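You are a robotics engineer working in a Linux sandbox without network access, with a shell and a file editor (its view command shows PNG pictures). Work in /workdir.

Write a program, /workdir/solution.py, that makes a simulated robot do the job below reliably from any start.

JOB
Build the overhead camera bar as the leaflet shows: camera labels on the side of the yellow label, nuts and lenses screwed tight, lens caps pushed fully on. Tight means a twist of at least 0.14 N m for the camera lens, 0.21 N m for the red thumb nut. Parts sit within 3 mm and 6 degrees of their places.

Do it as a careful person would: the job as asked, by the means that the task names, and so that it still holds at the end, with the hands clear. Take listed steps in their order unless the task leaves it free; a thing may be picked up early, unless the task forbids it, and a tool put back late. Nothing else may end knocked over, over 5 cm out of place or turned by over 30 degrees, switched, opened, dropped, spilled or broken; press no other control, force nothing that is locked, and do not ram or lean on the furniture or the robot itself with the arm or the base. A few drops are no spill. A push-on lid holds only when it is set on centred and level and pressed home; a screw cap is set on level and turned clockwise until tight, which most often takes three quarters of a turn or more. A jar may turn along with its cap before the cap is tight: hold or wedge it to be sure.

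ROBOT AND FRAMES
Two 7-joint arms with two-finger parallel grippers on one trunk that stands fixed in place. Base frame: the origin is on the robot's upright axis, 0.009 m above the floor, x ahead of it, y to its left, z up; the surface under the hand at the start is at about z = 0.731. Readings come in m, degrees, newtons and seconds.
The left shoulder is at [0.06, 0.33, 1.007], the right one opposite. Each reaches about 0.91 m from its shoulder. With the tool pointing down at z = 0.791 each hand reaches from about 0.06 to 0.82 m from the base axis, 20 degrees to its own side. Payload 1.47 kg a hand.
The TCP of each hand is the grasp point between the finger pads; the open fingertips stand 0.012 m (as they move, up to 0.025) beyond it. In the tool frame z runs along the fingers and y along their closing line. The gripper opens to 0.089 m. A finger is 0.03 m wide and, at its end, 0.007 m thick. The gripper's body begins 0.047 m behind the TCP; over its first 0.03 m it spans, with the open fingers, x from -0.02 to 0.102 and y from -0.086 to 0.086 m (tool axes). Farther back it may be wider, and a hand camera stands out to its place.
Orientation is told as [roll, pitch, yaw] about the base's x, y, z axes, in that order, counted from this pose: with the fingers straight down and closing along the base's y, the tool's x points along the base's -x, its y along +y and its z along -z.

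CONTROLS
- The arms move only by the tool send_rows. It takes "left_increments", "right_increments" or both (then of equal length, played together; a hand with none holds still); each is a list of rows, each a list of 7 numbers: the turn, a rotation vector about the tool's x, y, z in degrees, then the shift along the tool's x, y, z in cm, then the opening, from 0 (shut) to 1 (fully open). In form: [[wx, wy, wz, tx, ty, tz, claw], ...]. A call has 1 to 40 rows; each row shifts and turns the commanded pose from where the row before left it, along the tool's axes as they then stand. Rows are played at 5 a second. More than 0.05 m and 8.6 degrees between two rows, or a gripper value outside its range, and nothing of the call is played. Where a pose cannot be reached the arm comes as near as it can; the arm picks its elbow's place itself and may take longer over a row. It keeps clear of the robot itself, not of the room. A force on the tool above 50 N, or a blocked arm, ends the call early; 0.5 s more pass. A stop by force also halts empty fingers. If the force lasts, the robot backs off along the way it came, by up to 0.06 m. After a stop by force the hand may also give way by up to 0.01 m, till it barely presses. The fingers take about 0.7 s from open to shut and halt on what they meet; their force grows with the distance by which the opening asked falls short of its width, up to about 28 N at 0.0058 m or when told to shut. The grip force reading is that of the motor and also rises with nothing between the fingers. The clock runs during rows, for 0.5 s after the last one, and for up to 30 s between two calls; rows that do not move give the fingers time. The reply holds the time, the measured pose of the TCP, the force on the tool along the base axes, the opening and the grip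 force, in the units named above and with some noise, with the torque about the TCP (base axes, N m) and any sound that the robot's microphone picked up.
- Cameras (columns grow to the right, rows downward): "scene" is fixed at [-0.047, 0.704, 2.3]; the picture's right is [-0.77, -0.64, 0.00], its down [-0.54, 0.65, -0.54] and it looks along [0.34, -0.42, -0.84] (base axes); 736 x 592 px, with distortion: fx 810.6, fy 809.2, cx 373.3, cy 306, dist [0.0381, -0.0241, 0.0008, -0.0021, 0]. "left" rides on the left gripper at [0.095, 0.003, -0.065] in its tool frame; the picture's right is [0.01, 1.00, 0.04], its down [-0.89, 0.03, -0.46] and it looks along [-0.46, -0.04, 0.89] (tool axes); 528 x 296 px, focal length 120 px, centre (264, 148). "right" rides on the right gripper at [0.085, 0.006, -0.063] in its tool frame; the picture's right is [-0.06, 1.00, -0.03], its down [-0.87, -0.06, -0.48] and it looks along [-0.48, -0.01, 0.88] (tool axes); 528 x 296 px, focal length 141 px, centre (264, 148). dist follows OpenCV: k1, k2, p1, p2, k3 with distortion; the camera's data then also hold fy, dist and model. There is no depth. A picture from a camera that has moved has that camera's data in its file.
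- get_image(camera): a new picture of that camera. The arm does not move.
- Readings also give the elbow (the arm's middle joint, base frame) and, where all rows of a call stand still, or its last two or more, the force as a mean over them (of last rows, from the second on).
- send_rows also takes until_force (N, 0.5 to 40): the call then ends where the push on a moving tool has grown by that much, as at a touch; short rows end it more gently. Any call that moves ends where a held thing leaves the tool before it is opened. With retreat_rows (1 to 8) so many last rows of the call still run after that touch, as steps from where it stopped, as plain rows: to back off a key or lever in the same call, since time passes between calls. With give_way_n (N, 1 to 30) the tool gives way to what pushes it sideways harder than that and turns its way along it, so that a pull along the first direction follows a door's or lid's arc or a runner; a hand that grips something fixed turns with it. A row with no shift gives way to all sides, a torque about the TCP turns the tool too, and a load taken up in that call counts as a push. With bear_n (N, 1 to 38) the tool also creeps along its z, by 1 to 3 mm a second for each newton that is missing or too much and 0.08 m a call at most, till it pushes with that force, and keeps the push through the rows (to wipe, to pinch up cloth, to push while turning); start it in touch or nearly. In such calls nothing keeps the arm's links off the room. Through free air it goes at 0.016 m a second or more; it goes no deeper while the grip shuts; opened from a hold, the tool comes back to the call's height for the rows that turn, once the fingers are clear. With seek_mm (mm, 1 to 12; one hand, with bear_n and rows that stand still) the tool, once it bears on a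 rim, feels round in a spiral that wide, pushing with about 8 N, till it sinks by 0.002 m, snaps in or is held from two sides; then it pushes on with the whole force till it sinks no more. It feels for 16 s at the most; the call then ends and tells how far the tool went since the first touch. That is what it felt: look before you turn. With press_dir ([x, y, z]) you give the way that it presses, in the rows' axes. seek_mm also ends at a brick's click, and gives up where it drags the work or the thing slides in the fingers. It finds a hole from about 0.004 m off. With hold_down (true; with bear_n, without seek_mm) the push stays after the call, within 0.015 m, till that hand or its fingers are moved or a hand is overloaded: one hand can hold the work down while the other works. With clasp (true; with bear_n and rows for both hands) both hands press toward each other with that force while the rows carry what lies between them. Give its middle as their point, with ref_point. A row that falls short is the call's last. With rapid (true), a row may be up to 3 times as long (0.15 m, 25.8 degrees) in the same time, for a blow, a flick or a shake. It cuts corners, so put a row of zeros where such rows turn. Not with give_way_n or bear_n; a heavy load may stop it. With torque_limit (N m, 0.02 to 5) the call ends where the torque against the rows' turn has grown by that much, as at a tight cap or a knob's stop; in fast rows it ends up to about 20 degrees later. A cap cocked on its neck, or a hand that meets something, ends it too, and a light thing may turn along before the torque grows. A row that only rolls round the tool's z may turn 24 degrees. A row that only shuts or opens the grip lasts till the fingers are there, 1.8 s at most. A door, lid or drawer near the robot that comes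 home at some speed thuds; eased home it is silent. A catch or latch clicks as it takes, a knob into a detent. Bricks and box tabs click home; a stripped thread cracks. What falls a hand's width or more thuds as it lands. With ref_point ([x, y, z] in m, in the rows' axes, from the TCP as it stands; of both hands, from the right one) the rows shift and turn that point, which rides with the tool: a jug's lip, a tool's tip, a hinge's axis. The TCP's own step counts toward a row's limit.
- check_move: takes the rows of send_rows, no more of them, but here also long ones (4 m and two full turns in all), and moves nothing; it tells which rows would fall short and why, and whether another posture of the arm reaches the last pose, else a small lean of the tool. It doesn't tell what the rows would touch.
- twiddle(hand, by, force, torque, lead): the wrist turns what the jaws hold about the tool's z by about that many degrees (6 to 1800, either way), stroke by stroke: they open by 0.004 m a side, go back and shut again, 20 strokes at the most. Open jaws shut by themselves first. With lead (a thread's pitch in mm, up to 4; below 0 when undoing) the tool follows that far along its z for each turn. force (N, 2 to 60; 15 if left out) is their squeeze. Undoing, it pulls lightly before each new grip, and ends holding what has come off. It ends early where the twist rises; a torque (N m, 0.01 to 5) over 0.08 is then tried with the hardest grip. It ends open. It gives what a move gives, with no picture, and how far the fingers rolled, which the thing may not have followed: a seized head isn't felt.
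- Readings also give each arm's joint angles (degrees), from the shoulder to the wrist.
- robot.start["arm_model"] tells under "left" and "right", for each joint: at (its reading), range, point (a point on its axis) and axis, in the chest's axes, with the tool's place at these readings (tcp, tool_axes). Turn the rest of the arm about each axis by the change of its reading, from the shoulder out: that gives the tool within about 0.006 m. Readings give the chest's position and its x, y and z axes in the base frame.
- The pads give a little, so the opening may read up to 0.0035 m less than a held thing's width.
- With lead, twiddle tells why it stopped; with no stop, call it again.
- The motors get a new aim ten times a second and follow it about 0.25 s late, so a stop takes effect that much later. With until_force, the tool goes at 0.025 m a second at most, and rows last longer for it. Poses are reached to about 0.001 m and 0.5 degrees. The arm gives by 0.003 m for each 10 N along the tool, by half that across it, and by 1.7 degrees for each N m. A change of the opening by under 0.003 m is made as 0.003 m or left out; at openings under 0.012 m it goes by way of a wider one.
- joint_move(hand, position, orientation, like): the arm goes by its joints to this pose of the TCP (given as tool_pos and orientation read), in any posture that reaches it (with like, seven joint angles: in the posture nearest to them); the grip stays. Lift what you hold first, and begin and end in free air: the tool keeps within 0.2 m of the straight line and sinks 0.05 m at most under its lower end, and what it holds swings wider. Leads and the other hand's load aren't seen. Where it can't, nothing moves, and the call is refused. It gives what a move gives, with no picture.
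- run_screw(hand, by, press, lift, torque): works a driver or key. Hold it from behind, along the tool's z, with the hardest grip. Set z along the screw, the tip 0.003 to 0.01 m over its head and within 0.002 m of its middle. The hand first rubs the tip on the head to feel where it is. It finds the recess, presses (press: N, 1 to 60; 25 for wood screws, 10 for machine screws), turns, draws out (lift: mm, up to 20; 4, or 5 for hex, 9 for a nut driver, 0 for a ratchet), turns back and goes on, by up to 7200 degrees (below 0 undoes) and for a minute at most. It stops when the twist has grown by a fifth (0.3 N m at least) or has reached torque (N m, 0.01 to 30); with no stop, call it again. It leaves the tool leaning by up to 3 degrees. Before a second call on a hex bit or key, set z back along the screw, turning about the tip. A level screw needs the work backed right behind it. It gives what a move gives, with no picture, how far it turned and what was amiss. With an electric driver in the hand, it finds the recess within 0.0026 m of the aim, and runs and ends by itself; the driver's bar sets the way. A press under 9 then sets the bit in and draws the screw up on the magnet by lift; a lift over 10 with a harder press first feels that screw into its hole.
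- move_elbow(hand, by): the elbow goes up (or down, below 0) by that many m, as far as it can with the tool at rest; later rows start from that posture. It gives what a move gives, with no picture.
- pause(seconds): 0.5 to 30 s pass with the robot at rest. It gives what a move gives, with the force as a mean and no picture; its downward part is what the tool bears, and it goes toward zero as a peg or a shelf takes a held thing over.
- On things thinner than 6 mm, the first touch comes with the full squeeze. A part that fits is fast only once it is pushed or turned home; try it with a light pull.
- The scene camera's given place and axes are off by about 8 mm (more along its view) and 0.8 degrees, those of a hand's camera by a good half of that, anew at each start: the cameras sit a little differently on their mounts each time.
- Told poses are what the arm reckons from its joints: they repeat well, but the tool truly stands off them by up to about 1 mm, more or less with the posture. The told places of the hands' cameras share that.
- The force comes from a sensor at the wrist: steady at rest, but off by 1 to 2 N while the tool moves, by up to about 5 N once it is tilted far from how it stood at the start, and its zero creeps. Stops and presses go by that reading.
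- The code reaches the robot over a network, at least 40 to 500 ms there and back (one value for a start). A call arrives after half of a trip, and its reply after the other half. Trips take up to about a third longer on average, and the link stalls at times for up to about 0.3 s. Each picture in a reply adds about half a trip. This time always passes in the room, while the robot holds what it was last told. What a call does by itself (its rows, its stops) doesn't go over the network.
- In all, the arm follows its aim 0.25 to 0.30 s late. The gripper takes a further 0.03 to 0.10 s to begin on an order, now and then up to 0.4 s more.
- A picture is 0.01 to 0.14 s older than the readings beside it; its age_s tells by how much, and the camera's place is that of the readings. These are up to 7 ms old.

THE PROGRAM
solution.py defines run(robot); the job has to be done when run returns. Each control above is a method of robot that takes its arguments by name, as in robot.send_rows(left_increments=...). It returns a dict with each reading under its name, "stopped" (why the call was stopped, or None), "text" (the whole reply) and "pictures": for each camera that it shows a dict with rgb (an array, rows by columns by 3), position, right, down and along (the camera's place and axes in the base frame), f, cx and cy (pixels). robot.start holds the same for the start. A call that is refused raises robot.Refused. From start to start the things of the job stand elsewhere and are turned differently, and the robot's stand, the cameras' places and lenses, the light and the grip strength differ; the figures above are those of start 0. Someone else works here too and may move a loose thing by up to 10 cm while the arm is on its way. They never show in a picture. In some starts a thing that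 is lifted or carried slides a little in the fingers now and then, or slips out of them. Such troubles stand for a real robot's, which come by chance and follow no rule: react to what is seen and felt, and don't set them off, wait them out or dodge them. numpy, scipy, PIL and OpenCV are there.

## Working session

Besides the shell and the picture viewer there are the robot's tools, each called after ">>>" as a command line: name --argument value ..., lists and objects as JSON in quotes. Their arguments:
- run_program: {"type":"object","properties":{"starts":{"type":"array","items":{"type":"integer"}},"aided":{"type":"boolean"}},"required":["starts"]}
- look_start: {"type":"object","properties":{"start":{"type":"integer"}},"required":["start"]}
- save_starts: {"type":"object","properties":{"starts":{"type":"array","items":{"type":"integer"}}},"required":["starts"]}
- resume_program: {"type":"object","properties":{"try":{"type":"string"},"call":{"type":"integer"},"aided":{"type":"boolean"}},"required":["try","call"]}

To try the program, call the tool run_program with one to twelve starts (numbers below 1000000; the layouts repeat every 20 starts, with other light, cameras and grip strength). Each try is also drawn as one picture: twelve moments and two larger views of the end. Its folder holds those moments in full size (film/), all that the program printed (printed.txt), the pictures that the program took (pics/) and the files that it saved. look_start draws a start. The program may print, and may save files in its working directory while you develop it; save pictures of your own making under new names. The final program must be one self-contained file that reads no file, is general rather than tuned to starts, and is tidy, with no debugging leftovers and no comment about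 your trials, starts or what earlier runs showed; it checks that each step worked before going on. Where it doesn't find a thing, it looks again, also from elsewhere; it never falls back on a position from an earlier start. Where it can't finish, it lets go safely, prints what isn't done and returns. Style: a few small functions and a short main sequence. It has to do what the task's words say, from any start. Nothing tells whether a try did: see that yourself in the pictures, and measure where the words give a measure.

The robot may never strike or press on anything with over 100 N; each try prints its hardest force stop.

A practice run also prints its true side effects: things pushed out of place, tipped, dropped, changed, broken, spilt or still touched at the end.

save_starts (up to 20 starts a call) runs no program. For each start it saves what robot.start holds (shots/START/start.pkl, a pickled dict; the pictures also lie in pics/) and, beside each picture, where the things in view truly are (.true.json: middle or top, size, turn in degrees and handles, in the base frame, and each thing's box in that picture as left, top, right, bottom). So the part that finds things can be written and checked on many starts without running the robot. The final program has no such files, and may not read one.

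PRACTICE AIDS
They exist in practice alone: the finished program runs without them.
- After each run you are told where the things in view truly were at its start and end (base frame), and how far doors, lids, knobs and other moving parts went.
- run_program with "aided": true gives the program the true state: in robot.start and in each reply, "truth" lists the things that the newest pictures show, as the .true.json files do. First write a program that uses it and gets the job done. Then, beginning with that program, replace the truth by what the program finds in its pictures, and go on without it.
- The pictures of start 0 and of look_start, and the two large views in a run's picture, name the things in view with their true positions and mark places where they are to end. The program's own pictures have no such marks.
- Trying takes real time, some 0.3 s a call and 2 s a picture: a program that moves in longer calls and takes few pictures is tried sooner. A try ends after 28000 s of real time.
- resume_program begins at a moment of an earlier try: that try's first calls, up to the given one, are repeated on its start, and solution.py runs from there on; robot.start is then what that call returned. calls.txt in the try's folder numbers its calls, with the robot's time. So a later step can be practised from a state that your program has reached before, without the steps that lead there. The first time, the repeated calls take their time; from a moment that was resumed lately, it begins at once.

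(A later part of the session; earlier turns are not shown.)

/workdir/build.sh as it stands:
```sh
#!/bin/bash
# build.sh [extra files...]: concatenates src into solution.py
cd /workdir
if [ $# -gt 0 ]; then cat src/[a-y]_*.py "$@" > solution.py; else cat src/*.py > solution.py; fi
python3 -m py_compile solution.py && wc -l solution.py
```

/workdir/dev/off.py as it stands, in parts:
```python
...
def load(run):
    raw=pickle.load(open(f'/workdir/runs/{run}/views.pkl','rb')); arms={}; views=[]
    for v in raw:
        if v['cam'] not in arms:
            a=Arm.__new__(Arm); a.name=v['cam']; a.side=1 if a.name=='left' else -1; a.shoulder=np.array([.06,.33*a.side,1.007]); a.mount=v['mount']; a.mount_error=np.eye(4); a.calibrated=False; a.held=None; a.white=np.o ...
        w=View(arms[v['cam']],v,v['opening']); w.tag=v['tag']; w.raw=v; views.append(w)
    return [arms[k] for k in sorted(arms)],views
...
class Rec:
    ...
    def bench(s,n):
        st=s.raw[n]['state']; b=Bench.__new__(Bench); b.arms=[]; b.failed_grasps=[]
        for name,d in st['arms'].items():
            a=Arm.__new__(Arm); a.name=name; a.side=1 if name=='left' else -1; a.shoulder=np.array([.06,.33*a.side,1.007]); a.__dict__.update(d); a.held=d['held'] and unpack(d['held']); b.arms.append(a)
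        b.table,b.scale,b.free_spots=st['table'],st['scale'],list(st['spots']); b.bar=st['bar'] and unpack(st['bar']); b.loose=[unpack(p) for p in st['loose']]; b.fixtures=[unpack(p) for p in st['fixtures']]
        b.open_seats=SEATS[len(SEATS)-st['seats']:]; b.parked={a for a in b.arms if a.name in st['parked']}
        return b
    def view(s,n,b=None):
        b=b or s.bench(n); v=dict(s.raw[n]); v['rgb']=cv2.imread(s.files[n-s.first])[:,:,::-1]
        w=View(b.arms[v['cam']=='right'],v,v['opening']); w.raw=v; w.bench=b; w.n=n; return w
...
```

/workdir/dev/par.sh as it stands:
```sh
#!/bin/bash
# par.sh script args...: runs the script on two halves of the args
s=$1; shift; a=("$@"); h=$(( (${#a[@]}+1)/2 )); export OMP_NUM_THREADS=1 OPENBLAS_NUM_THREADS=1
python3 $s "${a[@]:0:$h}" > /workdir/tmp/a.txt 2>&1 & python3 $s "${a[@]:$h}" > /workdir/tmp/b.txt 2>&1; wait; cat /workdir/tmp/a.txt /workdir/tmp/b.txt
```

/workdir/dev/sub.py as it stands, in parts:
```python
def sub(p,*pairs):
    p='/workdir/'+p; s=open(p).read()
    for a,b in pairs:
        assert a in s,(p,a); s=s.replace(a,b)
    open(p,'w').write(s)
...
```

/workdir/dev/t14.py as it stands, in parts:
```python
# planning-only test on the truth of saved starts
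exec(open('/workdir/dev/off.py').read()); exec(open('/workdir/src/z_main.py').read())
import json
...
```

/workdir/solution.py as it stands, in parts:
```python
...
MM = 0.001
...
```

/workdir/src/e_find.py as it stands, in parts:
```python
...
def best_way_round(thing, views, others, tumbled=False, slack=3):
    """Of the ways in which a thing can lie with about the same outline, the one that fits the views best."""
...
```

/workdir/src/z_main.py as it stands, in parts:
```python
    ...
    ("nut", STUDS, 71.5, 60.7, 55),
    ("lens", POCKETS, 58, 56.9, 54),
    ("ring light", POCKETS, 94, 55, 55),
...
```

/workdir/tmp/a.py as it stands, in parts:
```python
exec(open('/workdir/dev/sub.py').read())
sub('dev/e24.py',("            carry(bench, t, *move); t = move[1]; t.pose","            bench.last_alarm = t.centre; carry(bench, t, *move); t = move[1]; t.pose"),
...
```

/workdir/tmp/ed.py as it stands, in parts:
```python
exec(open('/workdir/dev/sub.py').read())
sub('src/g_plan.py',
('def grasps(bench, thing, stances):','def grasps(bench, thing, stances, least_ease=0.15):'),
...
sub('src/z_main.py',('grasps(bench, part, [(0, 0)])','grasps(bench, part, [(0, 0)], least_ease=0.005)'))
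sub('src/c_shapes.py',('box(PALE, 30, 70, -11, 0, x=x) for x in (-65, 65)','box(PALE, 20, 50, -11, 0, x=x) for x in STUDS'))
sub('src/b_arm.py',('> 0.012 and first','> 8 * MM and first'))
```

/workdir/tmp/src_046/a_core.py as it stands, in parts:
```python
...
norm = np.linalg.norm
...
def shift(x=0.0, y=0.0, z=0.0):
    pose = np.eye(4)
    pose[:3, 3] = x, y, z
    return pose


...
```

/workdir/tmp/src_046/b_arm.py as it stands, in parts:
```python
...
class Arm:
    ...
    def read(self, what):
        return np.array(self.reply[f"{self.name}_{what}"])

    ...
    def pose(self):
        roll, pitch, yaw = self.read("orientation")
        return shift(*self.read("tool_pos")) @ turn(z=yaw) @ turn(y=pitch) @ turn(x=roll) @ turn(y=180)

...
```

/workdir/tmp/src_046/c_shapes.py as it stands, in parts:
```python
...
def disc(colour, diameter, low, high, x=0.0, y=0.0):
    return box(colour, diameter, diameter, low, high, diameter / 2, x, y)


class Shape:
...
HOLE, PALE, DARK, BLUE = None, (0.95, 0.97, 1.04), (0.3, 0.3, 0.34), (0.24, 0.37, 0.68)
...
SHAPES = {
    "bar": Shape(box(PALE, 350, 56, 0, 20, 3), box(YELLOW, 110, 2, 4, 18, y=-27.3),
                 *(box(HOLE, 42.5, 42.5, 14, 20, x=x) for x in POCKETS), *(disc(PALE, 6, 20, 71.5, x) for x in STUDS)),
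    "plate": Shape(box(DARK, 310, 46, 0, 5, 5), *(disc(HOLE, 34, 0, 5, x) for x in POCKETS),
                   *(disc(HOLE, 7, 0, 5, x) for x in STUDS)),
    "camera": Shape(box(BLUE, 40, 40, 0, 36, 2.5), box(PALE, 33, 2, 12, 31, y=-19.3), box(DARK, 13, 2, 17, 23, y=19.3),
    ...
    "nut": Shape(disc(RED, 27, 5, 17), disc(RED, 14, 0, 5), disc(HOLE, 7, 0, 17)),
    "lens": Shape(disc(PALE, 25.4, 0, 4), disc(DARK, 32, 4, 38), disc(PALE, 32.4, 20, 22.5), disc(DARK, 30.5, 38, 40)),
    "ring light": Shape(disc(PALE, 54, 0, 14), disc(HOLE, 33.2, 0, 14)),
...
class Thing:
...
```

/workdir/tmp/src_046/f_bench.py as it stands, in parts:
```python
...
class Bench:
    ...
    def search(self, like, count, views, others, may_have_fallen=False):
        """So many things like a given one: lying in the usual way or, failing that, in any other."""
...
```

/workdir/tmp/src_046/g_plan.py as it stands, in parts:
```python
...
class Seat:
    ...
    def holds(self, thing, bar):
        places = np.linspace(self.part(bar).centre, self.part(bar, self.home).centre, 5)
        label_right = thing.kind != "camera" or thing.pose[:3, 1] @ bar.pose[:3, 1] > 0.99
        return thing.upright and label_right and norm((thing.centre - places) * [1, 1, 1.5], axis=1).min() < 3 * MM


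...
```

View /workdir/tmp/m.png

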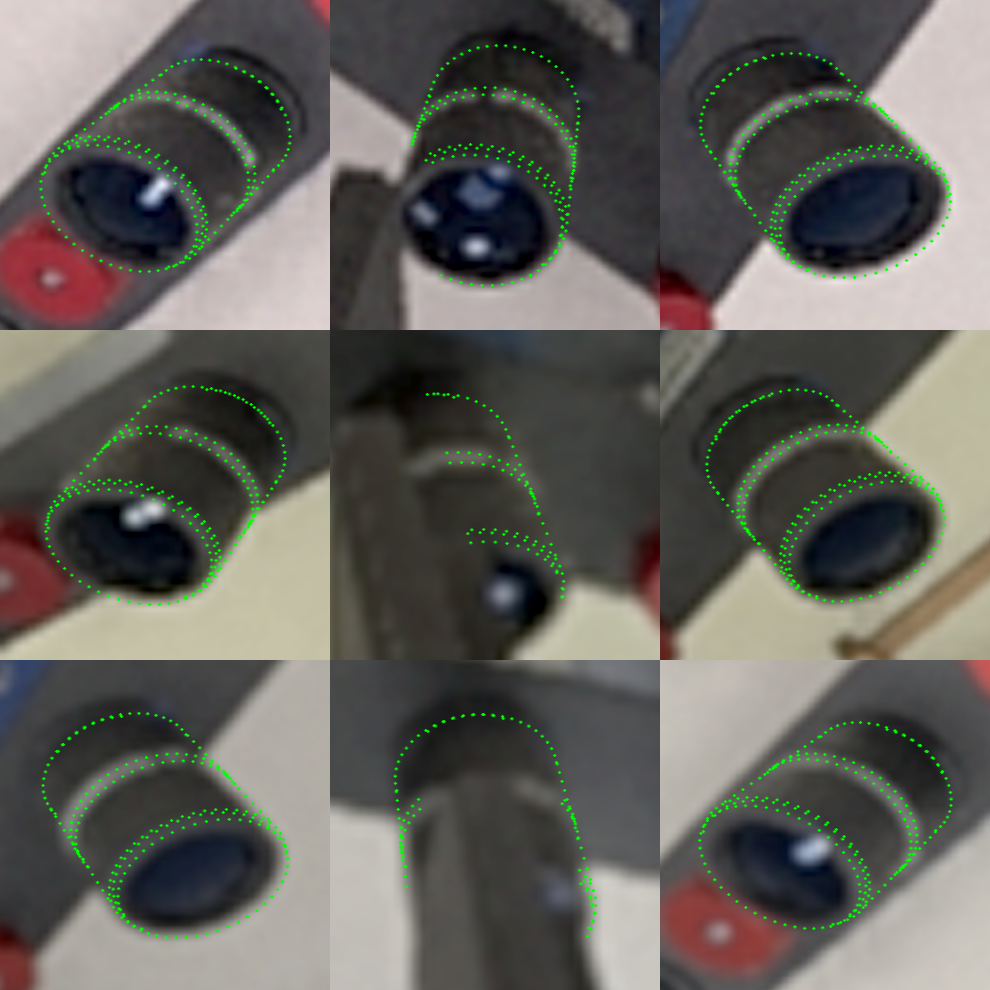

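```bash
cd /workdir && cat > dev/t33.py <<'EOF'
# lens shape variants on all recorded lens inspections. args: runs
exec(open('/workdir/dev/off.py').read())
import re
base=SHAPES['lens'].solids[:4]
V={'old':(),'h24':(disc(HOLE,24,39,40),),'h25':(disc(HOLE,25,39,40),),'h26':(disc(HOLE,26,39,40),),'d25':(disc(DARK,25,39,40),)}
out=[]
for run in sys.argv[1:]:
    r=Rec(run); L=open(r.dir+'/log.txt').read().split('\n')
    for i,l in enumerate(L):
        if 'inspect lens' not in l: continue
        n=int(re.search(r' p(\d+)',l).group(1)); seated=any(re.search(r'  in -?\d',k) for k in L[i-3:i])
        p=np.array(re.search(r'lens \[([^\]]*)\]',l).group(1).split(),float)/1000
        b=r.bench(n); vs=[r.view(k,b) for k in (n-2,n-1,n)]; vs=[v for v in vs if not v.raw['state']['arms'][v.arm.name]['held']]
        t0=min((t for t in b.loose if t.kind=='lens'),key=lambda t:norm(t.centre-p))
        if norm(t0.centre-p)>.008: continue
        T=[t for v in vs for t in v.raw['truth'] if t['name']=='camera lens']; tl=min(T,key=lambda t:norm(t['centre']-p))
        others=[t for t in b.things if t is not t0]
        for name,extra in V.items():
            SHAPES['lens']=Shape(*base,*extra); t=Thing('lens',shift(z=.0011*seated)@t0.pose,t0.scale)
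            f=best_way_round(t,vs,others,tumbled=True)
            out.append((run,n,'seated' if seated else 'lying' if t0.lying else 'standing',name,f.score,norm((f.centre-tl['centre'])[:2])*1000,f.pose[:3,2]@t0.pose[:3,2]))
pickle.dump(out,open('/workdir/tmp/t33_%s.pkl'%sys.argv[1][-3:],'wb'))
EOF
rm -f tmp/t33_*; time dev/par.sh dev/t33.py 039_start30{0..9} 039_start313 039_start319; cat > dev/t33s.py <<'EOF'
import pickle,glob,numpy as np
O=[o for f in glob.glob('/workdir/tmp/t33_*.pkl') for o in pickle.load(open(f,'rb'))]
for k in ('seated','standing','lying'):
    for v in dict.fromkeys(o[3] for o in O):
        a=np.array([o[4:] for o in O if o[2:4]==(k,v)]); print(k,v,len(a),'sc',np.percentile(a[:,0],[0,10,50]).round(2),'err',np.percentile(a[:,1],[50,90,100]).round(1),'flips',(a[:,2]<.5).sum())
EOF
python3 dev/t33s.py
```

```text
seated old 36 sc [0.28 0.33 0.35] err [0.6 1.7 3. ] flips 0
seated h24 36 sc [0.35 0.37 0.39] err [0.6 1.7 2.7] flips 0
seated h25 36 sc [0.36 0.38 0.42] err [0.6 1.6 2.7] flips 0
seated h26 36 sc [0.37 0.38 0.43] err [0.5 1.3 2.6] flips 0
seated d25 36 sc [0.25 0.28 0.3 ] err [0.6 1.6 2.7] flips 0
standing old 37 sc [0.38 0.4  0.41] err [0.5 1.1 1.4] flips 0
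standing h24 37 sc [0.41 0.44 0.47] err [0.5 1.1 1.4] flips 0
standing h25 37 sc [0.41 0.45 0.49] err [0.5 1.1 1.5] flips 0
standing h26 37 sc [0.42 0.46 0.5 ] err [0.5 1.2 1.4] flips 0
standing d25 37 sc [0.31 0.32 0.33] err [0.5 1.1 1.5] flips 0
lying old 52 sc [0.45 0.54 0.6 ] err [0.8 1.2 1.5] flips 0
lying h24 52 sc [0.45 0.53 0.59] err [0.8 1.2 1.5] flips 0
lying h25 52 sc [0.45 0.53 0.59] err [0.8 1.2 1.5] flips 0
lying h26 52 sc [0.46 0.54 0.6 ] err [0.8 1.1 1.4] flips 0
lying d25 52 sc [0.45 0.54 0.59] err [0.8 1.2 1.5] flips 0
real	1m7.574s
user	2m6.189s
sys	0m0.248s
```

```bash
cd /workdir && cat dev/t21.py; cat dev/t24.py | head -30; cp solution.py tmp/final_046.py; python3 - <<'EOF'
exec(open('/workdir/dev/sub.py').read())
sub('src/c_shapes.py',('''disc(PALE, 32.4, 20, 22.5), disc(DARK, 30.5, 38, 40)),''','''disc(PALE, 32.4, 20, 22.5), disc(DARK, 30.5, 38, 40),
                  disc(HOLE, 26, 39, 40)),'''))
sub('src/z_main.py',('58, 56.9, 54','58, 57.7, 54'))
sub('src/g_plan.py',('* [1, 1, 1.5], axis=1).min() < 3 * MM','* [1, 1, 1.8], axis=1).min() < 4 * MM'))
EOF
python3 dev/t29.py 2>&1 | grep -E 'first|^\('
```

```text
# replays the first survey's recognise; prints least true scores and best false scores
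exec(open('/workdir/dev/off.py').read())
import re
for run in sys.argv[1:]:
    r=Rec(run); n=int(re.search(r'p(\d+) survey',open(r.dir+'/log.txt').read()).group(1))
    b=r.bench(n+1); views=[r.view(k,b) for k in range(r.first,n+1)]; b.bar.shape=SHAPES['bar']; T=truth_things(views)
    b.recognise(views); s=run[-3:]+' n%d bar %.2f'%(len(b.loose),b.bar.score)
    for k in ("plate","camera", "cap", "nut", "lens", "ring light", "spacer"):
        L=[t for t in b.loose if t.kind==k]
        f=b.search(b.model(k),1,views,b.things)
        s+=' | %s %.2f/%.2f'%(k[:3],min(t.score for t in L),f[0].score if f else 0)
        for t in L:
            if not (t.upright or k=='lens'): s+=' TUMBLED'
            if k!='nut':
                u=min([u for u in T if u.kind==k],key=lambda u:norm(u.centre-t.centre))
                if norm(u.centre-t.centre)>.003: s+=' BAD%s'%t.centre
                if k=='camera' and u.pose[:3,1]@t.pose[:3,1]<.9: s+=' label'
    if [u for u in T if u.kind=='bar'][0].pose[:3,1]@b.bar.pose[:3,1]<.9: s+=' BARLABEL'
    print(s,'leaf %.2f'%find_leaflet(views,b.table).score,flush=True)
# rank of the true place among the candidates, after drops
exec(open('/workdir/dev/off.py').read())
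import re
def vec(l): return np.array([float(x) for x in re.search(r'\[([^\]]*)\]',l).group(1).replace(',',' ').split()])
def cases(run):
    L=open(f'/workdir/runs/{run}/log.txt').read().split('\n')
    for i,l in enumerate(L):
        if ' DROP ' in l:
            kind=re.search(r'DROP (.*?) (lift|cruise|lower)',l).group(1); n=int(l.split()[2][1:])
            nxt=[m for m in L[i:] if 'inspect '+kind in m and 'TROUBLE' not in m]
            if not nxt: continue
            p=vec(nxt[0])/1000; lying='up0' in nxt[0]; n1=int(nxt[0].split()[2][1:])
            if (run,n)==('033_start177',99): p,lying=np.array([.61,.071,.754]),True
            if (run,n) in(('033_start175',292),('033_start187',165)): continue
            yield kind,range(n+1,n+4),p,lying
            sv=[int(m.split()[2][1:]) for m in L[i:] if ' survey ' in m]
            if sv and sv[0]<n1: yield kind,range(sv[0]-39,sv[0]+1),p,lying
if __name__=='__main__':
  for s in sys.argv[1:]:
    run='033_start'+s; r=Rec(run); out=[]
    for kind,ns,p,lying in cases(run):
        b=r.bench(ns[0]); vs=[r.view(n,b) for n in ns]; oth=[t for t in b.things if t.kind not in(kind,'plate rest')]
        m=b.model(kind).turned(LYING if lying and kind!='camera' else UPRIGHT,b.table)
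        if abs(m.centre[2]-p[2])>.004 or not any(v.shows(p[None],[b.bar])[0] and np.abs(v.eye-p)[:2].max()<.24 for v in vs): continue
        skin,shares,_=m.top_view(); h=m.centre[2] if m.lying else np.average(skin[:,2],weights=shares)
        P=Plan(vs,h,oth); c=[norm((g.centre-p)[:2])<.007 for g in itertools.islice(P.candidates(m,range(0,180,2) if kind=='plate' else range(0,180 if m.lying else 90,15),oth),20)]
        k=c.index(True) if any(c) else 99
        if k>=b.missing(kind):
            i,j=np.int32((p[:2]-P.points[0,0,:2])/CELL); w=np.s_[max(i-25,0):i+25,max(j-25,0):j+25]
            g=P.grain[w]; hsv=np.uint8(np.dstack([(np.angle(g)/np.pi+1)*89.9,0*g.real+255,np.abs(g)*255]))
  f=best_way_round(t,vs,others,tumbled=True); print('  first',rel(f),'edges %.2f'%fit(copy(f),vs,others),'novelty %.2f'%novelty(f,vs,others),[np.round(np.divide(*v.compare(f,others)),2) for v in vs])
(710, 712, 714) bar 0.38 [ 622.6 -288.8  778.3]
  first [ 0.  -2.1 -0. ] tilt 0.0 up1 sc 0.317 holds True edges 0.43 novelty 1.00 [np.float64(0.77), np.float64(0.82), np.float64(0.66)]
(734, 736, 738) bar 0.4 [ 616.7 -289.3  778.3]
  first [ 1.2 -4.4 -0. ] tilt 0.0 up1 sc 0.228 holds False edges 0.40 novelty 1.00 [np.float64(0.7), np.float64(nan), np.float64(0.44)]
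(775, 777, 779) bar 0.39 [ 616.7 -290.   778.3]
  first [-0.3  0.7 -0. ] tilt 0.0 up1 sc 0.368 holds True edges 0.49 novelty 1.00 [np.float64(0.81), np.float64(0.79), np.float64(0.66)]
(894, 896, 898) bar 0.41 [ 610.1 -293.3  778.3]
  first [ 0.1  0.4 -0. ] tilt 0.0 up1 sc 0.397 holds True edges 0.52 novelty 1.00 [np.float64(0.78), np.float64(0.71), np.float64(0.83)]
(935, 937, 939) bar 0.38 [ 603.7 -294.8  778.3]
  first [ 0.2 -1.4 -0. ] tilt 0.0 up1 sc 0.386 holds True edges 0.50 novelty 1.00 [np.float64(0.79), np.float64(0.7), np.float64(0.82)]
```

```bash
cd /workdir; time dev/par.sh dev/t21.py 039_start30{0..9} 039_start313 039_start319 027_start13{0,1,2,4,5,6,7,8}
```

```text
Still running in the background as job /tmp/bash_jobs.1000/1a1a97f77868 (pid 13562).
```

```bash
cd /workdir && J=/tmp/bash_jobs.1000/1a1a97f77868; for i in $(seq 110); do [ -f $J/rc ] && break; sleep 5; done; cat $J/rc; cat tmp/a.txt tmp/b.txt
```

```text
0
300 n17 bar 0.57 | pla 0.60/0.01 | cam 0.52/0.01 | cap 0.70/0.02 | nut 0.48/0.00 | len 0.62/0.04 | rin 0.64/0.12 | spa 0.69/0.09 leaf 0.33
301 n17 bar 0.56 | pla 0.63/0.01 | cam 0.50/0.01 | cap 0.67/0.03 | nut 0.53/0.00 | len 0.58/0.05 | rin 0.68/0.10 | spa 0.65/0.08 leaf 0.45
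302 n17 bar 0.44 | pla 0.59/0.00 | cam 0.45/0.06 | cap 0.70/0.01 | nut 0.53/0.00 | len 0.54/0.06 | rin 0.66/0.10 | spa 0.44/0.15 leaf 0.42
303 n17 bar 0.56 | pla 0.57/0.01 | cam 0.47/0.04 | cap 0.68/0.02 | nut 0.53/0.00 | len 0.56/0.03 | rin 0.57/0.07 | spa 0.58/0.11 leaf 0.33
304 n17 bar 0.49 | pla 0.54/0.02 | cam 0.40/0.00 | cap 0.54/0.02 | nut 0.35/0.00 | len 0.57/0.05 | rin 0.74/0.10 | spa 0.47/0.11 leaf 0.39
305 n17 bar 0.39 | pla 0.44/0.02 | cam 0.34/0.05 | cap 0.57/0.03 | nut 0.46/0.01 | len 0.45/0.04 | rin 0.71/0.08 | spa 0.40/0.11 leaf 0.32
306 n17 bar 0.52 | pla 0.63/0.01 | cam 0.44/0.04 | cap 0.60/0.02 | nut 0.52/0.00 | len 0.50/0.04 | rin 0.68/0.08 | spa 0.47/0.08 leaf 0.41
307 n17 bar 0.51 | pla 0.66/0.02 | cam 0.48/0.04 | cap 0.66/0.02 | nut 0.50/0.02 | len 0.60/0.06 | rin 0.76/0.15 | spa 0.42/0.12 leaf 0.37
308 n17 bar 0.48 | pla 0.63/0.02 | cam 0.46/0.03 | cap 0.67/0.02 | nut 0.57/0.00 | len 0.56/0.05 | rin 0.64/0.06 | spa 0.53/0.14 leaf 0.33
309 n17 bar 0.46 | pla 0.62/0.01 | cam 0.47/0.01 | cap 0.60/0.01 | nut 0.46/0.00 | len 0.58/0.09 | rin 0.45/0.12 | spa 0.57/0.13 leaf 0.26
313 n17 bar 0.51 | pla 0.57/0.00 | cam 0.42/0.03 | cap 0.61/0.00 | nut 0.53/0.00 | len 0.54/0.05 | rin 0.65/0.12 | spa 0.46/0.13 leaf 0.25
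319 n17 bar 0.44 | pla 0.53/0.01 | cam 0.39/0.00 | cap 0.60/0.00 | nut 0.47/0.00 | len 0.53/0.04 | rin 0.65/0.08 | spa 0.23/0.13 leaf 0.27
130 n17 bar 0.52 | pla 0.54/0.01 | cam 0.51/0.03 | cap 0.71/0.01 | nut 0.33/0.00 | len 0.51/0.05 | rin 0.65/0.07 | spa 0.54/0.14 leaf 0.39
131 n17 bar 0.52 | pla 0.61/0.02 | cam 0.43/0.03 | cap 0.66/0.01 | nut 0.47/0.00 | len 0.59/0.05 | rin 0.73/0.07 | spa 0.51/0.10 leaf 0.41
132 n17 bar 0.51 | pla 0.53/0.01 | cam 0.42/0.03 | cap 0.67/0.03 | nut 0.43/0.00 | len 0.62/0.07 | rin 0.68/0.13 | spa 0.46/0.13 leaf 0.33
134 n17 bar 0.56 | pla 0.63/0.00 | cam 0.45/0.05 | cap 0.62/0.05 | nut 0.53/0.02 | len 0.51/0.05 | rin 0.75/0.13 | spa 0.56/0.19 leaf 0.38
135 n17 bar 0.40 | pla 0.51/0.01 | cam 0.47/0.02 | cap 0.54/0.01 | nut 0.45/0.00 | len 0.54/0.05 | rin 0.65/0.07 | spa 0.41/0.13 leaf 0.19
136 n17 bar 0.49 | pla 0.60/0.01 | cam 0.49/0.06 | cap 0.54/0.01 | nut 0.50/0.00 | len 0.55/0.07 | rin 0.65/0.08 | spa 0.67/0.10 leaf 0.39
137 n17 bar 0.48 | pla 0.52/0.01 | cam 0.40/0.02 | cap 0.63/0.02 | nut 0.61/0.00 | len 0.50/0.05 | rin 0.66/0.07 | spa 0.38/0.16 leaf 0.34
138 n17 bar 0.54 | pla 0.58/0.02 | cam 0.50/0.01 | cap 0.61/0.01 | nut 0.39/0.01 | len 0.61/0.03 | rin 0.65/0.09 | spa 0.60/0.14 leaf 0.39
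```

```bash
cd /workdir && ./build.sh && awk 'length>120{print FILENAME": "FNR}' solution.py; rm -rf tmp/src_047 && cp -r src tmp/src_047; diff tmp/final_046.py solution.py
```

```text
1575 solution.py
353c353,354
<     "lens": Shape(disc(PALE, 25.4, 0, 4), disc(DARK, 32, 4, 38), disc(PALE, 32.4, 20, 22.5), disc(DARK, 30.5, 38, 40)),
---
>     "lens": Shape(disc(PALE, 25.4, 0, 4), disc(DARK, 32, 4, 38), disc(PALE, 32.4, 20, 22.5), disc(DARK, 30.5, 38, 40),
>                   disc(HOLE, 26, 39, 40)),
1142c1143
<         return thing.upright and label_right and norm((thing.centre - places) * [1, 1, 1.5], axis=1).min() < 3 * MM
---
>         return thing.upright and label_right and norm((thing.centre - places) * [1, 1, 1.8], axis=1).min() < 4 * MM
1434c1435
<     ("lens", POCKETS, 58, 56.9, 54),
---
>     ("lens", POCKETS, 58, 57.7, 54),
```

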